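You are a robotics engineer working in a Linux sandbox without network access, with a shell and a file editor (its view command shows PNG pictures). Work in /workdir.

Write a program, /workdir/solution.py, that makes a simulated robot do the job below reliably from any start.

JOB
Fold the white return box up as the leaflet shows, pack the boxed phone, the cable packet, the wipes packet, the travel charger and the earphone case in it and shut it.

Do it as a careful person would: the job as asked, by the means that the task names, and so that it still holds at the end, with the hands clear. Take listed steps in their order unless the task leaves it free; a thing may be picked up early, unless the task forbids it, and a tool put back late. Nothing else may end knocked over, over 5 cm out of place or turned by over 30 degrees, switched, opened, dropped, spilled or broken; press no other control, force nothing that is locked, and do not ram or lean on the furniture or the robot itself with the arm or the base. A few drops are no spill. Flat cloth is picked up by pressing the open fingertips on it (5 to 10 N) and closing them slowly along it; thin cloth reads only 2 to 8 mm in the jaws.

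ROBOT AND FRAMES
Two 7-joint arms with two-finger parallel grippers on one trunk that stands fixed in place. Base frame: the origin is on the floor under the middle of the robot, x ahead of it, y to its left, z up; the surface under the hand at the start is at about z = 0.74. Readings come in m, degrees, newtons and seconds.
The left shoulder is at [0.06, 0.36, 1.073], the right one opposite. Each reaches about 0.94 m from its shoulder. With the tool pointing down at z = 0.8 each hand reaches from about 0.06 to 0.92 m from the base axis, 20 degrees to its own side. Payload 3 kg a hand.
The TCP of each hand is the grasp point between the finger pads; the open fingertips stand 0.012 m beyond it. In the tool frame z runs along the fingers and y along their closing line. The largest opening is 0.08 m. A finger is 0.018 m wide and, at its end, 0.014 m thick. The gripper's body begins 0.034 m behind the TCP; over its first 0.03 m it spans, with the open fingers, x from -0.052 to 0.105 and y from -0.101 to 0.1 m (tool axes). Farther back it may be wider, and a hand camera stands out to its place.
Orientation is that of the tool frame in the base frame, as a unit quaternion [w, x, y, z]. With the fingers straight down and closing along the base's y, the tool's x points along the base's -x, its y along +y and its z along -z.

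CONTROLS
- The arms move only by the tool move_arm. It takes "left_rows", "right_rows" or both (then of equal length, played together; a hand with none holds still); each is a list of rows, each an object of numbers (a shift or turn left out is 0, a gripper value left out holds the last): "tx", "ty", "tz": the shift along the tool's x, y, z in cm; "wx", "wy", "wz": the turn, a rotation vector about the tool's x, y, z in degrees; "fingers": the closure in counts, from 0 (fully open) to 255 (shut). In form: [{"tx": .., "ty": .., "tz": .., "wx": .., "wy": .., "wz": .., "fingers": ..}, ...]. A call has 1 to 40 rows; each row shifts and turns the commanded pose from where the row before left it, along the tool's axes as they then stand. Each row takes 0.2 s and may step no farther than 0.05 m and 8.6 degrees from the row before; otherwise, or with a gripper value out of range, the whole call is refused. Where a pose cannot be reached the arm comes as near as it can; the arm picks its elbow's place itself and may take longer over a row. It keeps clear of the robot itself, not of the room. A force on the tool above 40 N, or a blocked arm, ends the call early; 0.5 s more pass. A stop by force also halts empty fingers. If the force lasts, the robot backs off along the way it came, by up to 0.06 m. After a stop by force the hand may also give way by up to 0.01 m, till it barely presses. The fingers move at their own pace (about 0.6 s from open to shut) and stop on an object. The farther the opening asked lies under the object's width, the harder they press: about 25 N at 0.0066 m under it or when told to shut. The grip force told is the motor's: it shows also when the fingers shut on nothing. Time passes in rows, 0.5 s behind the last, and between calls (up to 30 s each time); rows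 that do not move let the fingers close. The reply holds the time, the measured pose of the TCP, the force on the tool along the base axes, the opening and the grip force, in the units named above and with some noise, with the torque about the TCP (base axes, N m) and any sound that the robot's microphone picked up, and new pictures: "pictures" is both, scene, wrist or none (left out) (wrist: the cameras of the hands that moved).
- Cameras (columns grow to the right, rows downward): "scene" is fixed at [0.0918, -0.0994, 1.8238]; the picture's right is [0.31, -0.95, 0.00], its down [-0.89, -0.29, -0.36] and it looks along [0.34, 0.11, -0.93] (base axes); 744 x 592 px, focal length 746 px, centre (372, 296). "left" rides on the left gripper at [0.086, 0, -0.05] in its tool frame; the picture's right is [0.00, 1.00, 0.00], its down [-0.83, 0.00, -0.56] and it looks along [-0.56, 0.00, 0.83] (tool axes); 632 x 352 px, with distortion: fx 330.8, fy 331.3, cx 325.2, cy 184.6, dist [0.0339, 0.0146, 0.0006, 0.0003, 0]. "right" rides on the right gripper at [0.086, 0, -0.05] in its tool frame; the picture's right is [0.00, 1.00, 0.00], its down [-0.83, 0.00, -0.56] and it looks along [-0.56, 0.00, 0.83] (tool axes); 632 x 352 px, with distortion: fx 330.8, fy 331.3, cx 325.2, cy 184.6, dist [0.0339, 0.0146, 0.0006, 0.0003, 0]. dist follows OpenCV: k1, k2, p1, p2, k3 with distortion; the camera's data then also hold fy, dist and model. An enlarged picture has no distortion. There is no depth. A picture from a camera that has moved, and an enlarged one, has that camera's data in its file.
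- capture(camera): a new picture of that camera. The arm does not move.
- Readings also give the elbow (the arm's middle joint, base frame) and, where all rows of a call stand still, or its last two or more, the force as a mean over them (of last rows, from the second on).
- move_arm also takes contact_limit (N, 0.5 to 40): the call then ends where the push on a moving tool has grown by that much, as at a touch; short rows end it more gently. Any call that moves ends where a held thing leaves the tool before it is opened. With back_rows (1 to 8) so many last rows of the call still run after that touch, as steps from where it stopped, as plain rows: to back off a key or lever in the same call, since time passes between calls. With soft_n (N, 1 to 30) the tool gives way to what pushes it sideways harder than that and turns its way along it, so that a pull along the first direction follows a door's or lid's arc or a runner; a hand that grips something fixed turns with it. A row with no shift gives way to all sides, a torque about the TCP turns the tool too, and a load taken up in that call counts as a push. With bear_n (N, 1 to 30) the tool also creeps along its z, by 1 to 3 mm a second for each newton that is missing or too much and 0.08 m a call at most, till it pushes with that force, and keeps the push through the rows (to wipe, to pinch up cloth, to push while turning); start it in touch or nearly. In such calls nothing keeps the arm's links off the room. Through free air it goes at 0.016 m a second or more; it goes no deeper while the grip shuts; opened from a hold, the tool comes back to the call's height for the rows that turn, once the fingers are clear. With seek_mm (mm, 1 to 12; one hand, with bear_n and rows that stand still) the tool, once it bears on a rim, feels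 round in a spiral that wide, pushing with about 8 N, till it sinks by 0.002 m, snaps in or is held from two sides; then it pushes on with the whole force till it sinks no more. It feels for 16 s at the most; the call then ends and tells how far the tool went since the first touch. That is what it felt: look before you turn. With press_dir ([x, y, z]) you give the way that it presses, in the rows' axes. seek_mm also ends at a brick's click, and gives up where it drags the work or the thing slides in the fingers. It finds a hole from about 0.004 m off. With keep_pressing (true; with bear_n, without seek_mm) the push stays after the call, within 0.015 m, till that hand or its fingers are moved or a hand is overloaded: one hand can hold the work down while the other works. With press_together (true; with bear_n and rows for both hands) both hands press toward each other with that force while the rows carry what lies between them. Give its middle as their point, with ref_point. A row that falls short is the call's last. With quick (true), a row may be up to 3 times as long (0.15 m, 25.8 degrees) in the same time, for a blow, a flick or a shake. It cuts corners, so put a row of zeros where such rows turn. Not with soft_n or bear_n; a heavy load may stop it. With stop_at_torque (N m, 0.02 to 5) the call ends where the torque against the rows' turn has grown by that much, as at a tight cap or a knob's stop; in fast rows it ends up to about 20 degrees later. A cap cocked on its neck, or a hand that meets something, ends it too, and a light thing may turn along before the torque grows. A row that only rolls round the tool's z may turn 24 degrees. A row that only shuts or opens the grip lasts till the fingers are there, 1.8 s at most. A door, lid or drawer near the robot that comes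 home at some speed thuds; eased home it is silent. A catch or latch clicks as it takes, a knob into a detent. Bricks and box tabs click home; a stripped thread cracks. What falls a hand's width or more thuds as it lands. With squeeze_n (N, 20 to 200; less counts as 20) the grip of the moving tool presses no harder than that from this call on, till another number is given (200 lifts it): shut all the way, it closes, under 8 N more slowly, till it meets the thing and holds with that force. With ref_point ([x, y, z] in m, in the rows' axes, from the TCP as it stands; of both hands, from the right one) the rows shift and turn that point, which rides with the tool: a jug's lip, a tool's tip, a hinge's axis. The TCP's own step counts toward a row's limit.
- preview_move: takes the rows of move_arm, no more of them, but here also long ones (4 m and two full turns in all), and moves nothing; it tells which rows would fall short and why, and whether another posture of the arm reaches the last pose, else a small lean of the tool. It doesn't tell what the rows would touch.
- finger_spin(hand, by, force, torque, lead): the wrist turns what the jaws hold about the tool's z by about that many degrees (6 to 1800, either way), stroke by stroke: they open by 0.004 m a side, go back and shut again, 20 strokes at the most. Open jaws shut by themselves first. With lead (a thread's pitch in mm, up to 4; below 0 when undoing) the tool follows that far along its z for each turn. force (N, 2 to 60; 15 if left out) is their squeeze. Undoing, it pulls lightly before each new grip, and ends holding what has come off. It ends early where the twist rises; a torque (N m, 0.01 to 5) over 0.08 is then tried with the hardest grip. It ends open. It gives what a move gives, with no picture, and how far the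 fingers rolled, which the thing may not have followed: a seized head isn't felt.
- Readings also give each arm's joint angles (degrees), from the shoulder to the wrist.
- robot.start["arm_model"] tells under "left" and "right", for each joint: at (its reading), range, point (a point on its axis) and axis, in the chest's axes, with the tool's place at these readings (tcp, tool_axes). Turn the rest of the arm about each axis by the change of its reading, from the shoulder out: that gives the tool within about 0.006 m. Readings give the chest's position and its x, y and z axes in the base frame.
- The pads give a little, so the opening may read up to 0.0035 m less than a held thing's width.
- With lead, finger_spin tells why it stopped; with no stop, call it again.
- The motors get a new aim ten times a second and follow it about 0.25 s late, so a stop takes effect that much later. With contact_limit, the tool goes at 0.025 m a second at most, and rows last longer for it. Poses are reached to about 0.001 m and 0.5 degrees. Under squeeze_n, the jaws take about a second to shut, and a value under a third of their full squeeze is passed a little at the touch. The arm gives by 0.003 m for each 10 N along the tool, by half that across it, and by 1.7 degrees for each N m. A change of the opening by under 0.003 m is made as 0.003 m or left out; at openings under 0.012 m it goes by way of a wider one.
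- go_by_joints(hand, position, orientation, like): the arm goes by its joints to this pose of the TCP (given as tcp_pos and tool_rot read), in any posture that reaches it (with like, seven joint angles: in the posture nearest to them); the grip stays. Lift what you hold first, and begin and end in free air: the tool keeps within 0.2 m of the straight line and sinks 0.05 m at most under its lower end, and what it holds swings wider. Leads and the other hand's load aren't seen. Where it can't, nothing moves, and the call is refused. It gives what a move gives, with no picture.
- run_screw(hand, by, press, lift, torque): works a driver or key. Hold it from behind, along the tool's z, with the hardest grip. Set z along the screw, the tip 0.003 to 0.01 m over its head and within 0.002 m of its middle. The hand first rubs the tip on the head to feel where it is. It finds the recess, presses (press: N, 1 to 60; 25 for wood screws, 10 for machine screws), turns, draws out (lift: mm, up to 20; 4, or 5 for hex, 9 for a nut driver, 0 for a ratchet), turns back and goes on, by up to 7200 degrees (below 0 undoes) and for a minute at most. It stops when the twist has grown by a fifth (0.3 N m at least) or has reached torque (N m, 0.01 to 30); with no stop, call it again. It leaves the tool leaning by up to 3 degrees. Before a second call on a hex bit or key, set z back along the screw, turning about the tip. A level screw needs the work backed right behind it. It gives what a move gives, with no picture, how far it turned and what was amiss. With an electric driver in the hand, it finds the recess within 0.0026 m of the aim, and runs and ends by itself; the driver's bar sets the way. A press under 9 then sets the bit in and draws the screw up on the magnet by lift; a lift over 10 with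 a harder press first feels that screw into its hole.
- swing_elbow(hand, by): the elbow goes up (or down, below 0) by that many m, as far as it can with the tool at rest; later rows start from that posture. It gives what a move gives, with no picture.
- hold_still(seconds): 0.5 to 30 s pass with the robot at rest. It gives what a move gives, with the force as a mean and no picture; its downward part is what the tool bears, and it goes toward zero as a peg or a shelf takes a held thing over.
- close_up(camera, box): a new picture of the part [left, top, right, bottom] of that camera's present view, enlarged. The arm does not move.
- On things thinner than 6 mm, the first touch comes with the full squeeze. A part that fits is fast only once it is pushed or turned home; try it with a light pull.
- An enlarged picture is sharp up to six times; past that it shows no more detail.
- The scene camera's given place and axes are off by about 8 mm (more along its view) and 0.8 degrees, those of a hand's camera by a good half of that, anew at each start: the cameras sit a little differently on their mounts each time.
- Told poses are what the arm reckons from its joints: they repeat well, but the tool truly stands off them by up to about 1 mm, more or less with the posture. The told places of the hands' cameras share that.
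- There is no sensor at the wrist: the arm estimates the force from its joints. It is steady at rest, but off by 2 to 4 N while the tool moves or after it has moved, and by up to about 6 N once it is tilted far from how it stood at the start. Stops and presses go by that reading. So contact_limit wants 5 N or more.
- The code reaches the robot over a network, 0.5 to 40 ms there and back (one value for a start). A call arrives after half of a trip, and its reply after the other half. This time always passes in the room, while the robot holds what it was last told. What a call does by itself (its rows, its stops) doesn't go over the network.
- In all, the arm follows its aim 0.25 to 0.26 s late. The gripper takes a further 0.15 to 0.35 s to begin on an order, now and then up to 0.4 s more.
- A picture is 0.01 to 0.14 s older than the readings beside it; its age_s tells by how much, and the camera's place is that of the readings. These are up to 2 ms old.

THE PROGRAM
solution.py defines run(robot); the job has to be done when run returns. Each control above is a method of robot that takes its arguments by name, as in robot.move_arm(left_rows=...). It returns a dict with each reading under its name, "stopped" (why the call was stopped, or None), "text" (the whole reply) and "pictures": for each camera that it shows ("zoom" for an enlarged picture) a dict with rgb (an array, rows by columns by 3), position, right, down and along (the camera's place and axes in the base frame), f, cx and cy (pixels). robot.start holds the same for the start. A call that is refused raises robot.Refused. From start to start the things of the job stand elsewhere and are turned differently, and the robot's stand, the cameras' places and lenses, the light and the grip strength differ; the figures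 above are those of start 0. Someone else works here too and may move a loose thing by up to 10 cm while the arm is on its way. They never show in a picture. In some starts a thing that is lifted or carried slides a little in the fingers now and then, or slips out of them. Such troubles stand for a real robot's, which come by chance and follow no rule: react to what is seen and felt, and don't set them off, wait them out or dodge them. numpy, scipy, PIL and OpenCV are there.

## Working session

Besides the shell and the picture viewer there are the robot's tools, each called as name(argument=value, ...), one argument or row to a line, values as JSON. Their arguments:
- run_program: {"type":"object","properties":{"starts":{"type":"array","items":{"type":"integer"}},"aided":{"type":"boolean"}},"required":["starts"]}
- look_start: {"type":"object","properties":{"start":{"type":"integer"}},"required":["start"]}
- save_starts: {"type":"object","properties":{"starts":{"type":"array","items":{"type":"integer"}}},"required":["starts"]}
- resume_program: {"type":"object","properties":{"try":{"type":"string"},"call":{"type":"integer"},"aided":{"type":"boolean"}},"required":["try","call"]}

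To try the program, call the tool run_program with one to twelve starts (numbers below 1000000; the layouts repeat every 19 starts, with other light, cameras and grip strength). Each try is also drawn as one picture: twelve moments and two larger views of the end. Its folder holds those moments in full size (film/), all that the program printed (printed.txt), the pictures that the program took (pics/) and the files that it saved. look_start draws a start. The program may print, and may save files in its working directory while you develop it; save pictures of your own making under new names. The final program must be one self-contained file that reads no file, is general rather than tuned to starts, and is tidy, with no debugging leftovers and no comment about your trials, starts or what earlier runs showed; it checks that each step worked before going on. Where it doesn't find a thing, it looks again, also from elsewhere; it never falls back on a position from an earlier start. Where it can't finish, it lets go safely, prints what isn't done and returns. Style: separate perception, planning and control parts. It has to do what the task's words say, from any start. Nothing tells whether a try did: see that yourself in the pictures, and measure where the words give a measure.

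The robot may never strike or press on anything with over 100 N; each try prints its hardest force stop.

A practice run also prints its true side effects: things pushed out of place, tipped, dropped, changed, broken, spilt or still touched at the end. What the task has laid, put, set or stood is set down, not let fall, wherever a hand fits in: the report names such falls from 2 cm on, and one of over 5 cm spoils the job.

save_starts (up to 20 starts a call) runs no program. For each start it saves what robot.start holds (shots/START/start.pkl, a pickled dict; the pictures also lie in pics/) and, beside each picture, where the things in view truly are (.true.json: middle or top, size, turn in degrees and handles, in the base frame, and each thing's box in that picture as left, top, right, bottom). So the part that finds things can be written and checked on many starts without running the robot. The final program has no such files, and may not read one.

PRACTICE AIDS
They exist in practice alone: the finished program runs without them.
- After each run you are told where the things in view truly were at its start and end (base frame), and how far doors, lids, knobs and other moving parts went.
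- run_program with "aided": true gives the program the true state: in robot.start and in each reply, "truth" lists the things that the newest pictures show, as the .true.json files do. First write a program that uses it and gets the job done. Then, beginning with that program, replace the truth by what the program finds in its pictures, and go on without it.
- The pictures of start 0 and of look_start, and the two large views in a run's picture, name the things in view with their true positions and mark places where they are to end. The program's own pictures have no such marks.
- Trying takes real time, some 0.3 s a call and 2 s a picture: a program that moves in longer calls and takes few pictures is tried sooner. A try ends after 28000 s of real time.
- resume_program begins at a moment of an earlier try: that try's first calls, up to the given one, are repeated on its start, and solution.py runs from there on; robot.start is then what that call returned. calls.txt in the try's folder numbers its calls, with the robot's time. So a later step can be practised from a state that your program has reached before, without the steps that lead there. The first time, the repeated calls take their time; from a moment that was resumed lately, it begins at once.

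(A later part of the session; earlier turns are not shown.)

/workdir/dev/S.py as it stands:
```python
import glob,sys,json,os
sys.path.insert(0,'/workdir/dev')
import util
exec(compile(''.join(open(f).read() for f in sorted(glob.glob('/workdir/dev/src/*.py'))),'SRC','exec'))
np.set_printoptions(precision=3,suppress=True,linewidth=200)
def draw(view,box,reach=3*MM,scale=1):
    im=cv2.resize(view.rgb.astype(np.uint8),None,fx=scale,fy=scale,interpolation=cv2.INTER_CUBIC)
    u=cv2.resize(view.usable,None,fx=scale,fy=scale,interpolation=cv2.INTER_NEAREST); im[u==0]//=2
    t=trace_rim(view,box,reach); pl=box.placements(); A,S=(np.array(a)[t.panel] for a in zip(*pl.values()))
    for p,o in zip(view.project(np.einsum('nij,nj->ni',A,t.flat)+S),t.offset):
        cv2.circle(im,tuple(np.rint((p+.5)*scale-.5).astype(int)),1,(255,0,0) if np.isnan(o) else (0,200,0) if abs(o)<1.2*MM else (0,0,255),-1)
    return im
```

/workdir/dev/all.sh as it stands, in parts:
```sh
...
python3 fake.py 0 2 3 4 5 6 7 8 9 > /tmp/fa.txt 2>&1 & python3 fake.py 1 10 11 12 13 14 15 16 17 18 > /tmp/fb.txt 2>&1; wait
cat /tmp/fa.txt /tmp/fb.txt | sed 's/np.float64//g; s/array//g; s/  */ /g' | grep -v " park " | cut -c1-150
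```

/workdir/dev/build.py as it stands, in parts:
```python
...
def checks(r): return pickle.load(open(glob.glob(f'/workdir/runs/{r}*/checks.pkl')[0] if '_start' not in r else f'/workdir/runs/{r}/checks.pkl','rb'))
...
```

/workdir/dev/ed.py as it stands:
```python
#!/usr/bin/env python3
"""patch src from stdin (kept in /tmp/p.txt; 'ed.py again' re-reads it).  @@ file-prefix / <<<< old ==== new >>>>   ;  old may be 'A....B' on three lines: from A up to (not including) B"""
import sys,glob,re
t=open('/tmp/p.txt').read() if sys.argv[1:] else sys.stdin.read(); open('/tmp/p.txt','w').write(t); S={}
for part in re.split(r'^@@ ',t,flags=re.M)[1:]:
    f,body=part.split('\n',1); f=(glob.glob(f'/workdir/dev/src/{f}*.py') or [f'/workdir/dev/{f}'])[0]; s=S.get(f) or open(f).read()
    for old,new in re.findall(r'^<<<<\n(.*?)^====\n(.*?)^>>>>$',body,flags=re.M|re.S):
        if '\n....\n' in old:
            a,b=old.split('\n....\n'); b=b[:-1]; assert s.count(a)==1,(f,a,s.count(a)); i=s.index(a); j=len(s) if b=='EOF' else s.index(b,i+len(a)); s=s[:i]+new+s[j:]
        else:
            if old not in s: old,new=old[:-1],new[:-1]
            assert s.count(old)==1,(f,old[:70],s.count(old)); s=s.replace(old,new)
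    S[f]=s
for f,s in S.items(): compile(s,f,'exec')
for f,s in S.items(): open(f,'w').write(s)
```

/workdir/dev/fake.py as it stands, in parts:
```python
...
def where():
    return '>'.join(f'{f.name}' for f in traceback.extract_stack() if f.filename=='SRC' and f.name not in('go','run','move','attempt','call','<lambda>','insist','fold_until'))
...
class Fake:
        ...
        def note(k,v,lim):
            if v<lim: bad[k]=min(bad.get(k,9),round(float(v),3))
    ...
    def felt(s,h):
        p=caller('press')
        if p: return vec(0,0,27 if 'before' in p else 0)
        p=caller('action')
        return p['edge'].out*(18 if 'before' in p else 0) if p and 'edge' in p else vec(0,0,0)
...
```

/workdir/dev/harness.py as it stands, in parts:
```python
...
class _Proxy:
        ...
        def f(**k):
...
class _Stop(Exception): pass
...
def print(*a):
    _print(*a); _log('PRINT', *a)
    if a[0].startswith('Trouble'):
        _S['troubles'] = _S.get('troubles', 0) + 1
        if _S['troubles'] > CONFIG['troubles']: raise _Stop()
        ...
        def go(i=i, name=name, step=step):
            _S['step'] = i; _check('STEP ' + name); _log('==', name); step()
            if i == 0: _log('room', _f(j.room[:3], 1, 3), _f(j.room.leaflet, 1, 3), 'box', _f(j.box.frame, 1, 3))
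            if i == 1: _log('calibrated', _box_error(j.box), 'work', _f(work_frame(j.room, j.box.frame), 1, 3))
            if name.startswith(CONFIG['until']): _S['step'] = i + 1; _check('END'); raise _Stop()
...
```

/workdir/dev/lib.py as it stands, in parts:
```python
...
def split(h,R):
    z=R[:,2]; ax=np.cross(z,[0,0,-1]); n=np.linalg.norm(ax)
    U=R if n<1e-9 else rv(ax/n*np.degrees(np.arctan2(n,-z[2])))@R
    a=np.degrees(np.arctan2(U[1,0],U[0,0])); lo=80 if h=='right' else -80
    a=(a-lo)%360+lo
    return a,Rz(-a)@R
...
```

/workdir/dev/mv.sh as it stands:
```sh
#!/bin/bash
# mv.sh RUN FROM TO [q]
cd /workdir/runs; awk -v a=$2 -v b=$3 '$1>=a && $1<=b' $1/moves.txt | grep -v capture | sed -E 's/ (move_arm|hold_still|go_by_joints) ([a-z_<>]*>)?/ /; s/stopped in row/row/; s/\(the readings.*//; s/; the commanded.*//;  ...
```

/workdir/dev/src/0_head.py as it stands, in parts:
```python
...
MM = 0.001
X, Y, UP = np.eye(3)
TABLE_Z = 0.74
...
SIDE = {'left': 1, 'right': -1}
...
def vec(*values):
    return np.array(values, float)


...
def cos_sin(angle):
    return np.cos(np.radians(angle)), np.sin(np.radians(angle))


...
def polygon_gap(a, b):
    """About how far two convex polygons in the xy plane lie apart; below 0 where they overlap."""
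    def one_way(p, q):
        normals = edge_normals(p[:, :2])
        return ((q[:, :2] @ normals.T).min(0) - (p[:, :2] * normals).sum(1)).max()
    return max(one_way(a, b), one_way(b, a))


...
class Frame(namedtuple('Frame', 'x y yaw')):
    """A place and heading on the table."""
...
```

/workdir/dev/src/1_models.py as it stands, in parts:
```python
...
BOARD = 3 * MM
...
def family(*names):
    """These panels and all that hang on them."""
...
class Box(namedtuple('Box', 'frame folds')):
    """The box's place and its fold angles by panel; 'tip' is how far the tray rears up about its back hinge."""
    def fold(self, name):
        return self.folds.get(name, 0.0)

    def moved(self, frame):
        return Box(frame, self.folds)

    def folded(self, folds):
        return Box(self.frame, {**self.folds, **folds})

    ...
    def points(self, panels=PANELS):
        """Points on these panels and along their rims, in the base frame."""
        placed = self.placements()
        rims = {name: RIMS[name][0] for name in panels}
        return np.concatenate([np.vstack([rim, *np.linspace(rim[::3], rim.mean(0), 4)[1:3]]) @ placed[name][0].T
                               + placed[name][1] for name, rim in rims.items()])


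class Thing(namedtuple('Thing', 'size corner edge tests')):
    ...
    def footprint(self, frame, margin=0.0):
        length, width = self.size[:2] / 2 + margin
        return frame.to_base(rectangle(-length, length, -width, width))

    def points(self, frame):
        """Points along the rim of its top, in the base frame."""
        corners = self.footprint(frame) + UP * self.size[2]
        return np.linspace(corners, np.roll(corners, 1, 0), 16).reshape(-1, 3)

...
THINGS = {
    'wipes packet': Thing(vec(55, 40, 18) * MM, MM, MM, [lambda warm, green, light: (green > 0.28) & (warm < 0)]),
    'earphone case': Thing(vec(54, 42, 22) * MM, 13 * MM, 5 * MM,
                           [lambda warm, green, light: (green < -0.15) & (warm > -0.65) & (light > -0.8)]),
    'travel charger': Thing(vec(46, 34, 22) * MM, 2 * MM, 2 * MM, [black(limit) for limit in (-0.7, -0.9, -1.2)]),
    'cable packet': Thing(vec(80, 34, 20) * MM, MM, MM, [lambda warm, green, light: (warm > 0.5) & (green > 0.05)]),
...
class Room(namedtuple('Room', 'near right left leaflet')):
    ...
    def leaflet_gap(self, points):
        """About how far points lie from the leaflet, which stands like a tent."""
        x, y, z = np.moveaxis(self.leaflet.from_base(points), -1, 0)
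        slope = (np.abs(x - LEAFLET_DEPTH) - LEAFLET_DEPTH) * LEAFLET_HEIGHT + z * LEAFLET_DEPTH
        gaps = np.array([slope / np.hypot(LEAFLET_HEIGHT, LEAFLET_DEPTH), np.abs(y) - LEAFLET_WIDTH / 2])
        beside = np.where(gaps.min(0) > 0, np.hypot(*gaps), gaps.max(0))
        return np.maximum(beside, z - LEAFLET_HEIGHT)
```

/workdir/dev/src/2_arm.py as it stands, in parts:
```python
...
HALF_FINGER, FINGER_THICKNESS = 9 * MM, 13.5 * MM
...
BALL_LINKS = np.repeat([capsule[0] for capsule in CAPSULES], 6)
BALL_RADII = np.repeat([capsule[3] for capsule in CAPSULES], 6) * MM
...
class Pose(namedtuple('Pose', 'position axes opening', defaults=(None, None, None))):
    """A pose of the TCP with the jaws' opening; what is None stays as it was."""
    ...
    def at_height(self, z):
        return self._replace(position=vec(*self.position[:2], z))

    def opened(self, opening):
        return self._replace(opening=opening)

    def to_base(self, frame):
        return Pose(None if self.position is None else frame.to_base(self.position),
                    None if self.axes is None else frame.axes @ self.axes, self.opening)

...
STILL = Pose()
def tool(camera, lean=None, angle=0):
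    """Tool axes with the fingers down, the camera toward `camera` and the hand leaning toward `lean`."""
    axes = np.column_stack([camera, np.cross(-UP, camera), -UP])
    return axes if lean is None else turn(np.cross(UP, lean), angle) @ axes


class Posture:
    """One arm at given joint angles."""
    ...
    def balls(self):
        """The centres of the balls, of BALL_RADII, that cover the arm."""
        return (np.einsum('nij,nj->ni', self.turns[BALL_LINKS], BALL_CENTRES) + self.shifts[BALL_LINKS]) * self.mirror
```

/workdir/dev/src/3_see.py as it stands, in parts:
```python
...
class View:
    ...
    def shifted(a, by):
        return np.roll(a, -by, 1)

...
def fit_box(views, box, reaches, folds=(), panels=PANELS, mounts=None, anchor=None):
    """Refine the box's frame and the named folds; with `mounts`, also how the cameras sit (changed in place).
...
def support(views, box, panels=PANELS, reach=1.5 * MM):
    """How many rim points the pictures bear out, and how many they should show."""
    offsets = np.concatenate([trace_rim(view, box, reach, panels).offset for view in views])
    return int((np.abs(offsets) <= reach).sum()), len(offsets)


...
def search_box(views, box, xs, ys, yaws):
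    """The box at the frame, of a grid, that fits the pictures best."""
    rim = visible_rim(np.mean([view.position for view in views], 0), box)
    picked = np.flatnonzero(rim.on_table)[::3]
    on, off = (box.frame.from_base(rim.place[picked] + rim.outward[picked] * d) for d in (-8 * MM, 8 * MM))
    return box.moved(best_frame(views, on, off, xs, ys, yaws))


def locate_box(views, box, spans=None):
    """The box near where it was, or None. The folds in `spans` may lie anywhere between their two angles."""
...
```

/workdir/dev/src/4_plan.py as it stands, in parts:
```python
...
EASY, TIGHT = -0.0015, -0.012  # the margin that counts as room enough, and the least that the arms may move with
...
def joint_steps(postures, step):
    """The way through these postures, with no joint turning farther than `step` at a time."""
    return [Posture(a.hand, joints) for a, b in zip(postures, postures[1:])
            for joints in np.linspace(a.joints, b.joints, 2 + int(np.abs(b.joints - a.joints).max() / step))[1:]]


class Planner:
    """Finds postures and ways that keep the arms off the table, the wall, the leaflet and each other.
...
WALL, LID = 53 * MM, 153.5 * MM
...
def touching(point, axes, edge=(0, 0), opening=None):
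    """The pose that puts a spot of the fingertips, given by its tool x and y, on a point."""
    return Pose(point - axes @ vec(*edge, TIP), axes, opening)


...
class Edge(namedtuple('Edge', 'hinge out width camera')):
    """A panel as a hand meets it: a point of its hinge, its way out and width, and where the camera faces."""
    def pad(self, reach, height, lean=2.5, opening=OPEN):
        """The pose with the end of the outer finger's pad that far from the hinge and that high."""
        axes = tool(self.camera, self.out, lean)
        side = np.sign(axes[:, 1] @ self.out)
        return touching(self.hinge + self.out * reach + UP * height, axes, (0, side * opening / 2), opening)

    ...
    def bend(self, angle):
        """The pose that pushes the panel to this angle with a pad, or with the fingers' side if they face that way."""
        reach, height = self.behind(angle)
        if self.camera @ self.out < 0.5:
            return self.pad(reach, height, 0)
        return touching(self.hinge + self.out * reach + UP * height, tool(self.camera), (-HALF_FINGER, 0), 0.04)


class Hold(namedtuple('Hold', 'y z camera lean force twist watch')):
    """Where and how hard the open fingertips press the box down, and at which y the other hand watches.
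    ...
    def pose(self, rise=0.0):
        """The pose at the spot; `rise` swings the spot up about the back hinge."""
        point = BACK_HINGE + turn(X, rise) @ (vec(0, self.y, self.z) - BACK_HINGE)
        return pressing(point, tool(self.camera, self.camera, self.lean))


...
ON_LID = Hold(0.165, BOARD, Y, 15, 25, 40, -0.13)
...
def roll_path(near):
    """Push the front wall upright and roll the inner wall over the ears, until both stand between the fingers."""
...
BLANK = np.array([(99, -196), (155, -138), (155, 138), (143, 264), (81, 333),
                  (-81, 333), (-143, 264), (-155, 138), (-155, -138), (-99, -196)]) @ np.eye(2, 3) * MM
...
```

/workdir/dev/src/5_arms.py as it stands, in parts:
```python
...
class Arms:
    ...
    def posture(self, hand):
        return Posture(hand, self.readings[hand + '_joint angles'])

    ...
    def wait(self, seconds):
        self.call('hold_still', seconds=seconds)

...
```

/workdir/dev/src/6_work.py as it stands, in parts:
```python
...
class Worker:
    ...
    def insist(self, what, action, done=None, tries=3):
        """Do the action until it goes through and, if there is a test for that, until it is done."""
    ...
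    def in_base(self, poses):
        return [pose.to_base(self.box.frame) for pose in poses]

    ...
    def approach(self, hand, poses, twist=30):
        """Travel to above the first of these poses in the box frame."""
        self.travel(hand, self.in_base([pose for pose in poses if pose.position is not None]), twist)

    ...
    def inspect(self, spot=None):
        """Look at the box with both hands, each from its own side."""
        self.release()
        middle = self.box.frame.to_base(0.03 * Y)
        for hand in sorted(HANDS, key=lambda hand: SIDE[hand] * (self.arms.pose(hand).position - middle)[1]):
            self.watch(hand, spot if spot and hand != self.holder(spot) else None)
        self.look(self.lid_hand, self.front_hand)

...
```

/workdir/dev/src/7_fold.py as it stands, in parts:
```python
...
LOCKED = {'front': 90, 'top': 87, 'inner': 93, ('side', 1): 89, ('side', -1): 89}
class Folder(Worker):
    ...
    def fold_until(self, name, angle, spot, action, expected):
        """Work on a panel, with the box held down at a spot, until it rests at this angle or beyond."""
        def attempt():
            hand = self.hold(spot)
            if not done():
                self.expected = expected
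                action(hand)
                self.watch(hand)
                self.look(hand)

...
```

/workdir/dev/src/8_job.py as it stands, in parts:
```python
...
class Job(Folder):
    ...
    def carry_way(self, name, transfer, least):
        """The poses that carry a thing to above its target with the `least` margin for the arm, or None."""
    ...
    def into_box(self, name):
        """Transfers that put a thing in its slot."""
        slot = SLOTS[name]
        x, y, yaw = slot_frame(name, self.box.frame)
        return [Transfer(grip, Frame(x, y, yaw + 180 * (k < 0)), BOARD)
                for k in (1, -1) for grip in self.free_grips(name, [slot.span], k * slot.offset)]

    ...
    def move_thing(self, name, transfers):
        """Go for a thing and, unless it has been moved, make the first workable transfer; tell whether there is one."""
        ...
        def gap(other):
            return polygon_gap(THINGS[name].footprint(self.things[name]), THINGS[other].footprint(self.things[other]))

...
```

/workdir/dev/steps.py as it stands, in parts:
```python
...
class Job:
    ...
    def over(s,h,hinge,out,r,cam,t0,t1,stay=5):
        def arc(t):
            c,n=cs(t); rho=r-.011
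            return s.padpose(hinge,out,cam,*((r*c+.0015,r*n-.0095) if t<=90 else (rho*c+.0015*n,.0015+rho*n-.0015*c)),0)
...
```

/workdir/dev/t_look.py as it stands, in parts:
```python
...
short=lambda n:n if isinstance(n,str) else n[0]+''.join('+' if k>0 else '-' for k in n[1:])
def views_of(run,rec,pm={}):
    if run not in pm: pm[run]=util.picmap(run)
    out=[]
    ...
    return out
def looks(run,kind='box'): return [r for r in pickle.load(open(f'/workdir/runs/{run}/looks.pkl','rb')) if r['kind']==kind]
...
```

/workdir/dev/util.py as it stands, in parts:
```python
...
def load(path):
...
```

```bash
cd /workdir/dev; ./mv.sh 054_start5 459 480 q | cut -c1-140; python3 - <<'END'
import sys; sys.argv=['x']
from S import *
import pickle,re
C=[c for c in pickle.load(open('/workdir/runs/054_start5/checks.pkl','rb')) if c['n']<=458][-1]
box=Box(Frame(*C['box'][0]),C['box'][1]); pts=box.points(); print({k:round(v) for k,v in box.folds.items() if k in('back','lid','flap')})
last={}
for l in open('/workdir/runs/054_start5/moves.txt'):
    n=int(l.split()[0])
    if 452<=n<=480:
        for m in re.finditer(r'([lr]) \[(\S+) (\S+) (\S+)\] F\S+ \S+ \S+ w\S+ q\[([^\]]*)\]',l):
            h={'l':'left','r':'right'}[m.group(1)]; P=Posture(h,list(map(float,m.group(5).split())))
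            ps=joint_steps([last.get(h,P),P],3); last[h]=P
            g=[(np.linalg.norm(pts[:,None]-p.balls(),axis=2)-BALL_RADII).min(0) for p in ps]; g=np.min(g,0)
            print(n,h,'hand %.0f'%(1000*min(p.pose().gap(pts) for p in ps)),'arm %.0f link %d'%(1000*g.min(),g.argmin()//6))
END
```

```text
459 t668.6 rise r [70.9 21.0 155.9] F[0 1 -0] w80.0 q[25 40 5 86 -4 54 31]
460 t670.5 swing r [-2.3 -159.4 338.3] F[0 1 0] w80.0 q[15 5 2 111 -2 64 17]
461 t673.0 swing r [-166.4 -292.8 410.3] F[-1 2 -1] w80.0 q[4 -30 0 137 0 74 4]
462 t674.1 swing l [-161.8 366.8 409.6] F[1 0 -2] w67.1 q[4 -30 0 137 0 73 4]
463 t676.5 swing l [27.3 383.6 386.8] F[0 1 -3] w67.1 q[6 1 -3 110 -10 64 -31]
464 t678.1 swing l [187.8 392.5 276.2] F[-0 -0 -2] w67.1 q[4 32 -1 84 -21 56 -66]
465 t679.7 swing l [275.8 386.3 103.5] F[1 -1 -3] w67.1 q[6 63 -4 58 -31 47 -102]
466 t680.4 move_thing l [276.0 386.8 103.4] F[0 -0 -3] w67.1 q[6 63 -4 58 -31 47 -102]
468 t681.5 take l [273.9 387.8 40.9] F[-0 -1 -1] w67.1 q[6 70 -4 54 -32 44 -100]
469 t682.9 take l [273.8 387.9 18.5] F[0 -1 -3] w67.1 q[6 74 -4 51 -32 43 -100]
470 t684.6 take l [273.9 388.0 18.6] F[1 -1 -3] w32.8 q[6 74 -4 51 -32 43 -100]
471 t685.7 wait l [273.9 388.0 18.6] F[1 -1 -3] w32.8 q[6 74 -4 51 -32 43 -100] | r [-166.4 -292.7 410.3] F[0 2 -1] w80.0 q[4 -30 0 137 0 74
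472 t689.1 put l [47.6 422.9 35.0] F[-1 1 -1] w32.8 q[18 38 -18 117 -45 25 -64]
473 t689.8 set_down l [47.8 422.8 34.9] F[-1 1 -1] w32.8 q[18 38 -18 117 -45 25 -64]
474 t691.1 set_down l [48.5 422.6 18.6] F[-2 1 1] w32.8 q[18 40 -18 116 -46 24 -63]
475 t692.4 set_down l [47.4 423.0 16.6] F[-1 0 -2] w48.8 q[18 41 -18 116 -46 24 -63]
476 t694.1 put l [47.7 422.9 102.0] F[0 -1 -2] w80.0 q[17 28 -17 120 -44 31 -69]
478 t695.6 swing l [47.7 422.9 101.9] F[0 -1 -2] w57.7 q[17 29 -17 120 -44 31 -69]
479 t697.3 swing l [46.0 413.2 105.4] F[1 -1 -2] w57.7 q[-2 27 -0 117 0 36 -112]
480 t698.0 move_thing l [46.0 413.6 105.3] F[1 -1 -2] w57.7 q[-2 27 -0 117 0 36 -112]
{'flap': 59, 'back': 24, 'lid': 8}
454 right hand 13 arm 53 link 8
455 right hand -1 arm 0 link 8
456 right hand -1 arm 0 link 8
457 right hand 2 arm 22 link 8
459 right hand 67 arm 90 link 8
460 right hand 111 arm 133 link 8
461 right hand 284 arm 326 link 8
462 left hand 263 arm 304 link 8
463 left hand 235 arm 265 link 8
464 left hand 164 arm 177 link 8
465 left hand 146 arm 53 link 4
466 left hand 146 arm 53 link 4
468 left hand 133 arm 5 link 4
469 left hand 132 arm -10 link 4
470 left hand 132 arm -10 link 4
471 left hand 132 arm -10 link 4
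471 right hand 379 arm 410 link 8
472 left hand 58 arm -18 link 4
473 left hand 58 arm 42 link 5
474 left hand 57 arm 32 link 5
475 left hand 61 arm 27 link 5
476 left hand 58 arm 40 link 5
478 left hand 73 arm 78 link 6
479 left hand 76 arm 82 link 6
480 left hand 102 arm 108 link 7
```

```bash
cd /workdir/dev; cat t_look.py | head -50; cat S.py
```

```text
#!/usr/bin/env python3
"""t_look.py RUN... : replay the box looks of old runs with the present code"""
import pickle,zlib,time,sys
from S import *
PN={('side',1):'right side',('side',-1):'left side','front':'front wall','top':'wall top','inner':'inner wall','back':'back wall','lid':'lid','flap':'lid flap',('wing',1):'right lid wing',('wing',-1):'left lid wing'}
for k,a in((1,'right'),(-1,'left')):
    for e,b in((1,'back'),(-1,'front')): PN['ear',k,e]=a+' '+b+' ear'
short=lambda n:n if isinstance(n,str) else n[0]+''.join('+' if k>0 else '-' for k in n[1:])
def views_of(run,rec,pm={}):
    if run not in pm: pm[run]=util.picmap(run)
    out=[]
    for n,cam,mount,table,us in rec['views']:
        v=View(util.load(pm[run][n]),cam); v.correct(mount); v.usable=np.frombuffer(zlib.decompress(us),np.uint8).reshape(v.usable.shape).copy(); v.balance(table); v.table_edge=pickle.load(open(f'/workdir/runs/{run}/checks.pkl','rb'))[-1]['room'][0]; out.append(v)
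    return out
def looks(run,kind='box'): return [r for r in pickle.load(open(f'/workdir/runs/{run}/looks.pkl','rb')) if r['kind']==kind]
def tf(rec,n):
    t=rec['truth'].get('white return box '+PN[n]); return t.get('now') if t else None
def err(rec,b):
    t=rec['truth']['white return box']; c=b.placements()['floor']; c=c[0]@vec(0,0,.0015)+c[1]
    return np.append(((c-t['centre'])@b.frame.axes)[:2]*1000,wrap(b.frame.yaw-t['yaw']))
def guess_old(rec):
    folds=dict(rec['box'][1]); spans={}
    for n in PN:
        t=tf(rec,n)
        if n in rec['ranges']:
            e=folds.get(n,0); old={'side':0,'wing':0,'ear':-15}.get(n[0],0) if n not in('back','lid') else e
            spans[n]=(min(old,e)-10,max(old,e)+12)
        elif t is not None and n in folds and not folds.get('tip') and rec['n']-rec['truth']['white return box '+PN[n]]['n']<1: folds[n]=t+np.random.uniform(-2,2)
        elif n[0]=='ear' and folds.get(n,0)>60: folds[n]=90
    t=rec['truth']['white return box']; fr=Frame(*rec['box'][0])
    if not folds.get('tip'): fr=Frame(*(np.array(t['centre'][:2])+np.random.normal(0,.0007,2)+float(os.environ.get('OFF',0))*MM*np.random.choice([-1,1],2)),t['yaw']+np.random.normal(0,.3))
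    return Box(fr,folds),spans
if __name__=='__main__':
  for run in sys.argv[1:]:
    E=[]; np.random.seed(0)
    for rec in looks(run):
        b0,spans=guess_old(rec) if not isinstance(rec['ranges'],dict) else (Box(Frame(*rec['box'][0]),rec['box'][1]),rec['ranges'])
        t0=time.time(); b=locate_box(views_of(run,rec),b0,spans)
        if not b: print(run,rec['n'],'NOT FOUND',[short(n) for n in spans]); continue
        e=err(rec,b); E.append(e); bad=[(short(n),round(b.fold(n)),tf(rec,n)) for n in spans if tf(rec,n) is not None and abs(b.fold(n)-tf(rec,n))>4]
        if bad or np.abs(e[:2]).max()>2.2 or abs(e[2])>1 or time.time()-t0>5: print(run,rec['n'],e.round(1),*bad,'%.0fs'%(time.time()-t0))
    print(run,len(E),'rms',np.sqrt(np.mean(np.square(E),0)).round(2))
import glob,sys,json,os
sys.path.insert(0,'/workdir/dev')
import util
exec(compile(''.join(open(f).read() for f in sorted(glob.glob('/workdir/dev/src/*.py'))),'SRC','exec'))
np.set_printoptions(precision=3,suppress=True,linewidth=200)
def draw(view,box,reach=3*MM,scale=1):
    im=cv2.resize(view.rgb.astype(np.uint8),None,fx=scale,fy=scale,interpolation=cv2.INTER_CUBIC)
    u=cv2.resize(view.usable,None,fx=scale,fy=scale,interpolation=cv2.INTER_NEAREST); im[u==0]//=2
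    t=trace_rim(view,box,reach); pl=box.placements(); A,S=(np.array(a)[t.panel] for a in zip(*pl.values()))
    for p,o in zip(view.project(np.einsum('nij,nj->ni',A,t.flat)+S),t.offset):
        cv2.circle(im,tuple(np.rint((p+.5)*scale-.5).astype(int)),1,(255,0,0) if np.isnan(o) else (0,200,0) if abs(o)<1.2*MM else (0,0,255),-1)
    return im
```

```bash
cd /workdir/dev; cat > t_far.py <<'END'
#!/usr/bin/env python3
"""t_far.py EVERY RUN... : box looks with a disturbed prior"""
from t_look import *
every=int(sys.argv[1]); np.random.seed(1); tot={}
for run in sys.argv[2:]:
    for i,rec in enumerate(looks(run)):
        hard=run=='054_start5' and rec['n'] in(488,506)
        if not hard and (i%every or not rec['found']): continue
        b=Box(Frame(*rec['box'][0]),rec['box'][1]); spans=dict(rec['ranges'])
        true=Frame(.602,-.037,12) if hard else Frame(*rec['found'][0])
        if not hard:
            a=np.random.uniform(0,6.28); r=np.random.uniform(.01,.1)
            b=b.moved(Frame(b.frame.x+r*np.cos(a),b.frame.y+r*np.sin(a),b.frame.yaw+np.random.uniform(-20,20)))
        V=views_of(run,rec); t0=time.time(); f=locate_box(V,b,spans)
        e=None if not f else np.abs(f.frame.to_base(BLANK)-true.to_base(BLANK)).max()*1000
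        k='none' if not f else 'ok' if e<6 else 'WRONG'; tot[k]=tot.get(k,0)+1
        if k!='ok' or hard: print(run,rec['n'],len(V),k,e and round(e),len(b.folds),[short(n) for n in spans],'support at truth',support(V,Box(true,(rec['found'] or rec['box'])[1])),'%.0fs'%(time.time()-t0),flush=True)
print(tot)
END
export OMP_NUM_THREADS=1; (python3 t_far.py 3 054_start5 054_start3 > /tmp/a.txt & python3 t_far.py 3 054_start6 054_start7 > /tmp/b.txt; wait); cat /tmp/a.txt /tmp/b.txt
```

```text
054_start5 488 2 none None 15 [] support at truth (149, 213) 2s
054_start5 506 2 none None 15 [] support at truth (148, 214) 2s
{'ok': 39, 'none': 2}
054_start7 267 1 none None 9 [] support at truth (114, 132) 1s
054_start7 389 2 none None 10 [] support at truth (155, 170) 1s
{'ok': 40, 'none': 2}
```

```bash
cd /workdir/dev; cat > /tmp/t.py <<'END'
import sys; sys.path.insert(0,'/workdir/dev')
from t_look import *
run='054_start5'
for rec in looks(run):
    if rec['n'] in(488,506):
        b=Box(Frame(*rec['box'][0]),rec['box'][1]); V=views_of(run,rec); x,y,yaw=b.frame; sh=np.arange(-.13,.13,.005)
        g=search_box(V,b,x+sh,y+sh,yaw+np.arange(-45,46,2)); print(np.array(g.frame))
        loose=[n for n in b.folds if n!='top']
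        for reaches in((8*MM,3*MM),(15*MM,8*MM,3*MM)):
            f=fit_box(V,g,reaches,loose); print(np.array(f.frame),{short(n):round(v) for n,v in f.folds.items() if n in('back','lid','flap')},support(V,f))
            f=f.folded({n:b.fold(n) for n in loose}); f=fit_box(V,f,(3*MM,2*MM),loose); print('  ',np.array(f.frame),{short(n):round(v) for n,v in f.folds.items() if n in('back','lid','flap')},support(V,f))
        print(support(V,Box(Frame(.602,-.037,12),b.folds)),support(V,Box(Frame(.602,-.037,12),{**b.folds,'back':18})))
END
python3 /tmp/t.py
```

```text
[ 0.59  -0.035  9.41 ]
[ 0.587 -0.045 11.268] {'flap': 59, 'back': 28, 'lid': 10} (85, 253)
   [ 0.589 -0.041 11.301] {'flap': 59, 'back': 25, 'lid': 8} (53, 253)
[ 0.602 -0.036 11.681] {'flap': 59, 'back': 20, 'lid': 7} (170, 246)
   [ 0.602 -0.035 11.563] {'flap': 59, 'back': 21, 'lid': 8} (171, 213)
(149, 213) (152, 214)
[ 0.59  -0.035  9.41 ]
[ 0.587 -0.045 11.323] {'flap': 59, 'back': 29, 'lid': 10} (82, 254)
   [ 0.587 -0.044 11.236] {'flap': 59, 'back': 26, 'lid': 9} (77, 241)
[ 0.602 -0.036 11.674] {'flap': 59, 'back': 20, 'lid': 8} (175, 246)
   [ 0.602 -0.035 11.574] {'flap': 59, 'back': 20, 'lid': 8} (172, 210)
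(148, 214) (151, 214)
```

```bash
cd /workdir/dev; python3 ed.py <<'END'
@@ 3
<<<<
        guess = box
        if far:
....
        for i, names in enumerate(groups):
====
        guess, anchor, reaches = box, box.frame, (8 * MM, 3 * MM)
        if far:
            x, y, yaw = box.frame
            shifts = np.arange(-0.13, 0.13, 0.005)
            guess = search_box(views, box, x + shifts, y + shifts, yaw + np.arange(-45, 46, 2))
            anchor, reaches = None, (16 * MM, *reaches)
        guess = fit_box(views, guess, reaches, [name for name in loose if name in sure], sure, anchor=anchor)
>>>>
@@ 1
<<<<
(27, 176)
====
(27, 175)
>>>>
@@ 4
<<<<
    """Finds postures and ways that keep the arms off the table, the wall, the leaflet and each other.
....
    def follow(
====
    """Finds postures and ways that keep the arms off the table, the wall, the leaflet, each other and given points.

    Each comes with its margin: the room to spare, which is below 0 where there is less than is wanted.
    """

    def __init__(self, room, points=np.zeros((0, 3))):
        self.room, self.points = room, points

    def clearance(self, posture, other):
        balls = posture.balls()
        gaps = np.linalg.norm(balls[:, None] - other.balls(), axis=2) - BALL_RADII[:, None] - BALL_RADII
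        return min((gaps - np.where(np.outer(BALL_LINKS == 6, BALL_LINKS == 6), 0.01, 0.024)).min(),
                   (balls[:, 1] - BALL_RADII).min() - self.room.right - 0.008,
                   (balls[:, 2] - BALL_RADII).min() - TABLE_Z - 0.005,
                   (self.room.leaflet_gap(balls) - BALL_RADII).min(),
                   (np.linalg.norm(self.points[:, None] - balls, axis=2) - BALL_RADII).min(initial=1) - 0.012)

>>>>
<<<<
            for shift in (UP * 0.06, vec(-0.05, 0, 0.06), vec(0, 0.08 * SIDE[start.hand], 0.06), vec(-0.05, 0, 0.15)):
====
            own = Y * SIDE[start.hand]
            for shift in (UP * 0.06, vec(-0.05, 0, 0.06), own * 0.08 + UP * 0.06, vec(-0.05, 0, 0.15), own * 0.2, own * 0.32):
>>>>
<<<<
ON_FLOOR = Hold(0, BOARD, Y, 25, 22, 55, -0.13)
====
ON_FLOOR = Hold(0, BOARD, Y, 25, 26, 55, -0.13)
>>>>
<<<<
def lid_point(back, lid, along):
====
def reroll_path(near):
    """Bring the front wall back between the fingers, after it has sprung open with the inner wall rolled over."""
    edge, path = Edge(vec(0, -0.0815, 0), -Y, WALL, near), roll_path(near)
    first = edge.bend(35).shifted(-Y * 8 * MM)
    push = [edge.bend(angle) for angle in np.linspace(35, 88, 8)]
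    close = [edge.pad(3.5 * MM, z * MM, 0, opening * MM) for z, opening in ((44, 70), (45, 60), (46, 50), (47, 44))]
    return [first.at_height(0.142), first] + push + close + path[-12:]


def push_path(near, distance):
    """Push the tray away from the robot by its near side wall."""
    return [touching(near * (0.104 - by) + vec(0, 0.02, 0.018), tool(near), (-HALF_FINGER, 0), 0.06)
            for by in (-0.012, distance, distance - 0.012)]


def lid_point(back, lid, along):
>>>>
<<<<
def work_frame(room, now):
    """Where to fold: square between the hands, with room for them before the leaflet.
....
def frames_between(
====
def work_frame(room, now, reach=0.255):
    """Where to fold: square between the hands, with room for them to work within `reach` before the leaflet.

    The near panels' edges either lie well on the table or stand well over its edge.
    """
    yaw = 180 * round(now.yaw / 180)
    y = -0.035 * np.sign(cos_sin(yaw)[0])
    hand = vec(0, y, TABLE_Z + 0.045) + np.outer(np.linspace(-0.15, 0.15, 9), Y)
    xs = [x for x in np.arange(room.near + 0.168, 0.61, 0.003) if room.leaflet_gap(hand + X * (x + reach)).min() > 0.002]
    return Frame(min(xs, key=lambda x: abs(x - max(0.53, room.near + 0.185)), default=room.near + 0.134), y, yaw)


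def wings_frame(room, now):
    """Where to fold the lid's wings: farther out, if the near one would be too close to the robot for the arm."""
    frame = work_frame(room, now)
    return frame if frame.x > 0.47 else work_frame(room, now, 0.212)


>>>>
@@ 7
<<<<
PINCH_WIDTHS = 9.9, 10.3, 9.6, 9.9, 10.8  # mm
====
PINCH_WIDTHS = 9.55, 9.7, 9.4, 9.55, 10.1, 9.1  # mm
>>>>
<<<<
                more = (18 - force)
====
                more = (17.5 - force)
>>>>
<<<<
            arc = [edge.bend(a) for a in np.linspace(start, top, 12)]
====
            arc = [edge.bend(a) for a in (*np.linspace(start, top - 20, 10), *np.linspace(top - 15, top, 6))]
>>>>
<<<<
        def seat(hand, clicks):
....
    def raise_lid(self):
====
        def squeeze(hand, poses, **options):
            self.arms.attempt({hand: self.in_base(poses)}, **options)

        def seat(hand, clicks):
            aim = vec(0, -0.079, 0.016)
            for _ in range(8):
                squeeze(hand, [Pose(aim)], step=2 * MM)
                self.arms.wait(1)
                if self.arms.clicks >= clicks:
                    return True
                force = self.felt(hand)
                aim = aim + vec(force[0] / 6000, 0, -np.clip((35 - np.linalg.norm(force)) / 3000, 0, 3 * MM))
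            return False

        def action(hand):
            path = (reroll_path if self.box.fold('top') > 30 else roll_path)(self.near)
            clicks, give = self.arms.clicks + 2, 1.35 * MM
            self.approach(hand, path)
            self.go(hand, path[:2])
            self.go(hand, path[2:], squeeze_n=35)
            self.arms.wait(3)
            self.box = self.box.folded({'top': 42})
            for width in np.array(PINCH_WIDTHS) * MM:
                for _ in range(3):
                    squeeze(hand, [Pose(vec(0, -0.078, 0.029), None, 0.015)] + [STILL] * 3)
                    squeeze(hand, [Pose(vec(0, -0.079, 0.022), None, width - give)] + [STILL] * 6)
                    error = self.arms.pose(hand).opening - width
                    if abs(error) < 0.36 * MM:
                        break
                    give += 0.5 * np.clip(error, -MM, MM)
                if seat(hand, clicks):
                    self.box, self.expected = self.box.folded(LOCKED), {}
                    break
            self.go(hand, [STILL.opened(0.04), STILL, STILL])

        self.fold_until('front', LOCKED['front'], ON_LID, action, {'front': 50, 'inner': 85})

>>>>
<<<<
    def fold_lid_rims(self):
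====
    def push_out(self):
        """Push the tray away from the robot, if the wings are to be folded farther out."""
        def distance():
            return wings_frame(self.room, self.box.frame).x - self.box.frame.x

        def action():
            self.inspect()
            path = push_path(self.near, distance())
            self.approach(self.front_hand, path)
            self.go(self.front_hand, path[:1])
            self.go(self.front_hand, path[1:], step=6 * MM)
            self.box = self.box.moved(self.box.frame._replace(x=self.box.frame.x + distance()))
            self.inspect()

        self.insist('pushing the box out', action, lambda: self.box.frame.x > 0.47 or distance() < 0.01)

    def fold_lid_rims(self):
        self.push_out()
>>>>
@@ 8
<<<<
        options = ((transfer, self.carry_way(name, transfer, least)) for least in (EASY, TIGHT / 2) for transfer in transfers)
====
        def crosses(transfer):
            return min(SIDE[transfer.grip.hand] * place.y for place in (self.things[name], transfer.target)) < -0.13

        options = ((transfer, self.carry_way(name, transfer, least)) for crossing in (False, True)
                   for least in (EASY, TIGHT / 2) for transfer in transfers if crosses(transfer) == crossing)
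>>>>
<<<<
        def action():
            if not self.move_thing(name, self.into_box(name)):
====
        def action():
            self.planner = Planner(self.room, self.box.points(family('lid'))[::4])
            if not self.move_thing(name, self.into_box(name)):
>>>>
<<<<
        self.packed.append(name)
====
        self.packed.append(name)
        self.planner = Planner(self.room)
>>>>
<<<<
            zones = [frame.to_base(BLANK) for frame in frames]
            for name, frame in self.things.items():
                corners = THINGS[name].footprint(frame)
                if polygon_gap(corners, zones[-1]) < 0.035 or min(polygon_gap(corners, z) for z in zones) < 0.012:
====
            zones = [frame.to_base(BLANK) for frame in (*frames, wings_frame(self.room, self.box.frame))]
            for name, frame in self.things.items():
                gaps = [polygon_gap(THINGS[name].footprint(frame), zone) for zone in zones]
                if min(gaps[-2:]) < 0.035 or min(gaps) < 0.012:
>>>>
@@ fake.py
<<<<
            j=s.job
====
            j=s.job
            if s.pts is not None: note(h+' arm-box',(np.linalg.norm(s.pts[::3,None]-B[h][BALL_LINKS<6],axis=2)-BALL_RADII[BALL_LINKS<6]).min(),.008)
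>>>>
<<<<
(18 if 'before' in p else 0)
====
(17.5 if 'before' in p else 0)
>>>>
END
export OMP_NUM_THREADS=1; (python3 t_far.py 3 054_start5 054_start7 > /tmp/a.txt & python3 fake.py 0 5 12 > /tmp/b.txt 2>&1; wait); cat /tmp/a.txt /tmp/b.txt | sed 's/np.float64//g; s/array//g; s/  */ /g' | cut -c1-170
```

```text
054_start5 488 2 none None 15 [] support at truth (149, 213) 1s
054_start5 506 2 none None 15 [] support at truth (148, 214) 1s
054_start7 389 2 none None 10 [] support at truth (155, 170) 1s
{'ok': 38, 'none': 3}
START 0 [ 0.286 -0.586 0.522] [0.66 0.05 0. ] box [0.46 0.03] 163.0 work [ 0.42 0.035 180. ]
 park wipes packet right [ 0.6 -0.19 23. ] -> [ 0.63 -0.26 23. ] lean 0
 park cable packet left [ 0.34 0.26 105. ] -> [ 0.54 0.32 90. ] lean 30
 tight -7 left place_blank>shift_blank>travel ('q4', 15, 17, -10)
 94 place_blank>shift_blank>slide {'left play': 3.584}
 95 place_blank>shift_blank>inspect>watch>visit>travel>swing {'left play': 3.584}
 96 place_blank>shift_blank>inspect>watch>visit>travel>swing {'left play': 3.584}
 slow lay the flat box between the hands 42
 tight -8 right fold_lid_rims>lift>action>approach>travel ('q4', 26, 29, 48)
 357 fold_lid_rims>lift>action>approach>travel>swing {'right play': 3.032}
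 358 fold_lid_rims>lift>action {'right play': 2.853}
 tight -9 right fold_lid_rims>bend>action>approach>travel ('q4', 2, 22, 76)
 365 fold_lid_rims>bend>action>approach>travel>swing {'right play': 3.153}
 366 fold_lid_rims>bend>action {'right play': 2.57}
 park earphone case right [ 0.35 -0.42 111. ] -> [ 0.42 -0.38 180. ] lean 30
 slow pack the earphone case 48
 end t=796 calls=565 pics=102 cpu=100
START 5 [ 0.434 -0.582 0.526] [ 0.92 -0.06 1. ] box [ 0.61 -0.05] 20.0 work [ 0.608 -0.035 0. ]
 park cable packet left [ 0.89 0.35 -106. ] -> [ 0.66 0.39 -90. ] lean 30
 end t=716 calls=510 pics=98 cpu=13
START 12 [ 0.282 -0.734 0.374] [ 0.74 -0.15 -8. ] box [ 0.52 -0.16] 159.0 work [ 0.51 0.035 180. ]
 park cable packet left [ 0.63 0.16 -21. ] -> [ 0.66 0.28 -21. ] lean 0
 park boxed phone left [ 0.39 0.22 -41. ] -> [0.78 0.18 0. ] lean 0
 park earphone case right [ 0.66 -0.37 -171. ] -> [ 0.61 -0.36 -171. ] lean 0
 end t=790 calls=556 pics=102 cpu=16Traceback (most recent call last):
  File "/workdir/dev/ed.py", line 12, in <module>
    assert s.count(old)==1,(f,old[:70],s.count(old)); s=s.replace(old,new)
           ^^^^^^^^^^^^^^^
AssertionError: ('/workdir/dev/src/1_models.py', '(27, 176)', 0)
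```

```bash
cd /workdir/dev; cat ed.py; grep -n "16 \* MM, \*reaches" src/3_see.py; grep -n "27, 17" src/1_models.py
```

```text
#!/usr/bin/env python3
"""patch src from stdin (kept in /tmp/p.txt; 'ed.py again' re-reads it).  @@ file-prefix / <<<< old ==== new >>>>   ;  old may be 'A....B' on three lines: from A up to (not including) B"""
import sys,glob,re
t=open('/tmp/p.txt').read() if sys.argv[1:] else sys.stdin.read(); open('/tmp/p.txt','w').write(t); S={}
for part in re.split(r'^@@ ',t,flags=re.M)[1:]:
    f,body=part.split('\n',1); f=(glob.glob(f'/workdir/dev/src/{f}*.py') or [f'/workdir/dev/{f}'])[0]; s=S.get(f) or open(f).read()
    for old,new in re.findall(r'^<<<<\n(.*?)^====\n(.*?)^>>>>$',body,flags=re.M|re.S):
        if '\n....\n' in old:
            a,b=old.split('\n....\n'); b=b[:-1]; assert s.count(a)==1,(f,a,s.count(a)); i=s.index(a); j=len(s) if b=='EOF' else s.index(b,i+len(a)); s=s[:i]+new+s[j:]
        else:
            if old not in s: old,new=old[:-1],new[:-1]
            assert s.count(old)==1,(f,old[:70],s.count(old)); s=s.replace(old,new)
    S[f]=s
for f,s in S.items(): compile(s,f,'exec')
for f,s in S.items(): open(f,'w').write(s)
```

```bash
cd /workdir/dev; grep -n "JOINT_RANGES =" src/1_models.py src/2_arm.py | cut -c1-60; sed -i 's/^@@ 1$/@@ 2/' /tmp/p.txt; python3 ed.py again && export OMP_NUM_THREADS=1 && (python3 t_far.py 3 054_start5 054_start7 > /tmp/a.txt & python3 fake.py 0 5 12 > /tmp/b.txt 2>&1; wait); cat /tmp/a.txt /tmp/b.txt | sed 's/np.float64//g; s/array//g; s/  */ /g' | cut -c1-170
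```

```text
src/2_arm.py:18:JOINT_RANGES = np.array([(-164, 164), (-99, 
054_start5 488 2 ok 3 15 [] support at truth (149, 213) 2s
054_start5 506 2 ok 3 15 [] support at truth (148, 214) 1s
{'ok': 41}
START 0 [ 0.286 -0.586 0.522] [0.66 0.05 0. ] box [0.46 0.03] 163.0 work [ 0.42 0.035 180. ]
 park wipes packet right [ 0.6 -0.19 23. ] -> [ 0.66 -0.29 23. ] lean 0
 52 place_blank>shift_blank>make_room>park><genexpr>>move_thing>put {'right leaflet': -0.001}
 park cable packet left [ 0.34 0.26 105. ] -> [ 0.54 0.32 90. ] lean 30
 tight -9 left place_blank>shift_blank>travel ('q4', 15, 17, -10)
 95 place_blank>shift_blank>slide {'left play': 2.584}
 96 place_blank>shift_blank>inspect>watch>visit>travel>swing {'left play': 2.584}
 97 place_blank>shift_blank>inspect>watch>visit>travel>swing {'left play': 2.584}
 slow lay the flat box between the hands 44
 tight -5 left fold_ears>action>approach>travel ('q4', 4, 23, -65)
 tight -12 left fold_lid_rims>push_out>action>approach>travel ('arm5/8', 7, 13, 18)
 355 fold_lid_rims>push_out>action {'arms': 0.012}
 356 fold_lid_rims>push_out>action>inspect>watch>visit>travel>rise {'arms': 0.016}
 357 fold_lid_rims>push_out>action>inspect>watch>visit>travel>swing {'arms': 0.019}
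 358 fold_lid_rims>push_out>action>inspect>watch>visit>travel>swing {'arms': 0.019}
 park earphone case right [ 0.35 -0.42 111. ] -> [ 0.42 -0.38 180. ] lean 30
 slow pack the earphone case 67
 567 shut>tuck_lid {'right arm-box': -0.023}
 569 shut>tuck_lid {'right arm-box': -0.035}
 571 shut>tuck_lid {'right arm-box': -0.012}
 end t=829 calls=586 pics=106 cpu=123
START 5 [ 0.434 -0.582 0.526] [ 0.92 -0.06 1. ] box [ 0.61 -0.05] 20.0 work [ 0.608 -0.035 0. ]
 park cable packet left [ 0.89 0.35 -106. ] -> [ 0.66 0.39 -90. ] lean 35
 496 shut>tuck_lid {'left arm-box': -0.023}
 498 shut>tuck_lid {'left arm-box': -0.035}
 500 shut>tuck_lid {'left arm-box': -0.012}
 end t=731 calls=515 pics=98 cpu=14
START 12 [ 0.282 -0.734 0.374] [ 0.74 -0.15 -8. ] box [ 0.52 -0.16] 159.0 work [ 0.51 0.035 180. ]
 park cable packet left [ 0.63 0.16 -21. ] -> [ 0.66 0.28 -21. ] lean 0
 park boxed phone left [ 0.39 0.22 -41. ] -> [0.78 0.18 0. ] lean 0
 park earphone case right [ 0.66 -0.37 -171. ] -> [ 0.61 -0.36 -171. ] lean 0
 534 shut>tuck_lid {'right arm-box': -0.023}
 536 shut>tuck_lid {'right arm-box': -0.035}
 538 shut>tuck_lid {'right arm-box': -0.012}
 end t=789 calls=553 pics=101 cpu=17
```

```bash
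cd /workdir/runs; ls 054_start18; for d in 053_start* 054_start*; do grep -A0 "sight.*true in box" $d/log.txt | awk -v d=$d '{ if (match($0,/true in box \[[^]]*\] [-0-9.]*/)) { s=substr($0,RSTART+13,RLENGTH-13); gsub(/\]/,"",s); split(s,a," "); if (a[1]>-100&&a[1]<100&&a[2]>-80&&a[2]<80) printf "%s(%.0f %.0f %.0f %.0f) ", substr($5,1,3),a[1],a[2],a[3],a[4] } } END {print d}'; done | grep "("; grep -h "held thing left" 053_start*/moves.txt 054_start*/moves.txt | sed -E 's/ q\[[^]]*\]//g' | cut -c1-200; ./../dev/mv.sh 054_start18 1 900 | grep -B4 -A3 "held thing" | cut -c1-150
```

```text
calls.txt
checks.pkl
film
film.png
log.txt
looks.pkl
moves.txt
pics
printed.txt
solution.py
wip(-20 -38 12 -90) ear(-67 -16 14 -90) tra(72 21 14 -90) tra(72 21 14 -90) tra(72 21 14 -90) tra(72 21 14 -90) cab(47 -26 13 -0) box(-22 43 11 -0) 053_start16
wip(-21 -38 12 -90) ear(-68 -15 14 89) tra(73 21 14 89) tra(73 21 14 89) tra(73 21 14 89) cab(50 -25 13 -1) box(-22 44 11 0) 053_start17
wip(-20 -35 12 90) ear(-72 -16 14 -90) tra(68 22 14 90) tra(68 22 14 90) tra(68 22 14 90) cab(48 -26 13 1) box(-23 43 11 -0) 053_start2
wip(-20 -37 12 -90) ear(-68 -16 14 -90) tra(74 20 14 -89) tra(74 20 14 -89) tra(74 20 14 -89) cab(49 -26 13 0) box(-23 43 11 0) 053_start6
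wip(-20 -36 12 -90) ear(-69 -15 14 -90) tra(72 21 14 -89) tra(72 21 14 -89) tra(72 21 14 -89) cab(48 -26 13 0) box(-23 43 11 -1) 053_start9
wip(-21 -36 12 -90) ear(-69 -16 14 -90) tra(71 20 14 -90) cab(50 -26 13 0) 054_start18
wip(-21 -37 12 90) ear(-69 -15 14 90) tra(70 22 14 89) cab(48 -25 13 -0) box(-23 43 11 -0) 054_start3
wip(-20 -38 12 90) ear(-70 -15 14 90) tra(72 21 14 -89) cab(48 -26 13 -1) box(-23 44 11 0) 054_start5
wip(-19 -38 12 90) ear(-68 -16 14 -90) tra(74 20 14 -89) cab(49 -26 13 0) box(-24 43 11 0) 054_start6
wip(-20 -36 12 90) ear(-68 -16 14 -90) tra(72 21 14 -90) cab(48 -26 13 0) box(-22 42 11 0) 054_start7
466 t717.7 move_arm pack>move_thing>put r [159.5 64.8 82.3] F[1 1 -2] w35.4 stopped in row 25 (right hand): the held thing left the tool; the commanded pose is now the measured one 
223 t323.3 move_arm lock_front_wall l [0.2 -78.3 25.3] F[0 -0 -1] w8.7 stopped in row 5 (left hand): the held thing left the tool; the commanded pose is now the measured one 
584 t818.3 move_arm pack>move_thing>put l [-21.8 42.7 86.8] F[-0 -0 -0] w47.7 stopped in row 24 (left hand): the held thing left the tool; the commanded pose is now the measured one 
580 t808.9 take l [-33.4 -272.9 42.6] F[-0 1 2] w79.8
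581 t810.3 take l [-33.4 -272.8 20.3] F[-1 2 1] w79.8
582 t811.9 take l [-33.3 -272.9 20.3] F[-1 2 2] w57.8
583 t812.9 wait l [-33.3 -272.9 20.4] F[-1 0 0] w57.8 | r [159.4 366.9 410.1] F[-1 -2 -1] w79.4
584 t818.3 put l [-21.8 42.7 86.8] F[-0 -0 -0] w47.7 row 24 (left hand): the held thing left the tool
```

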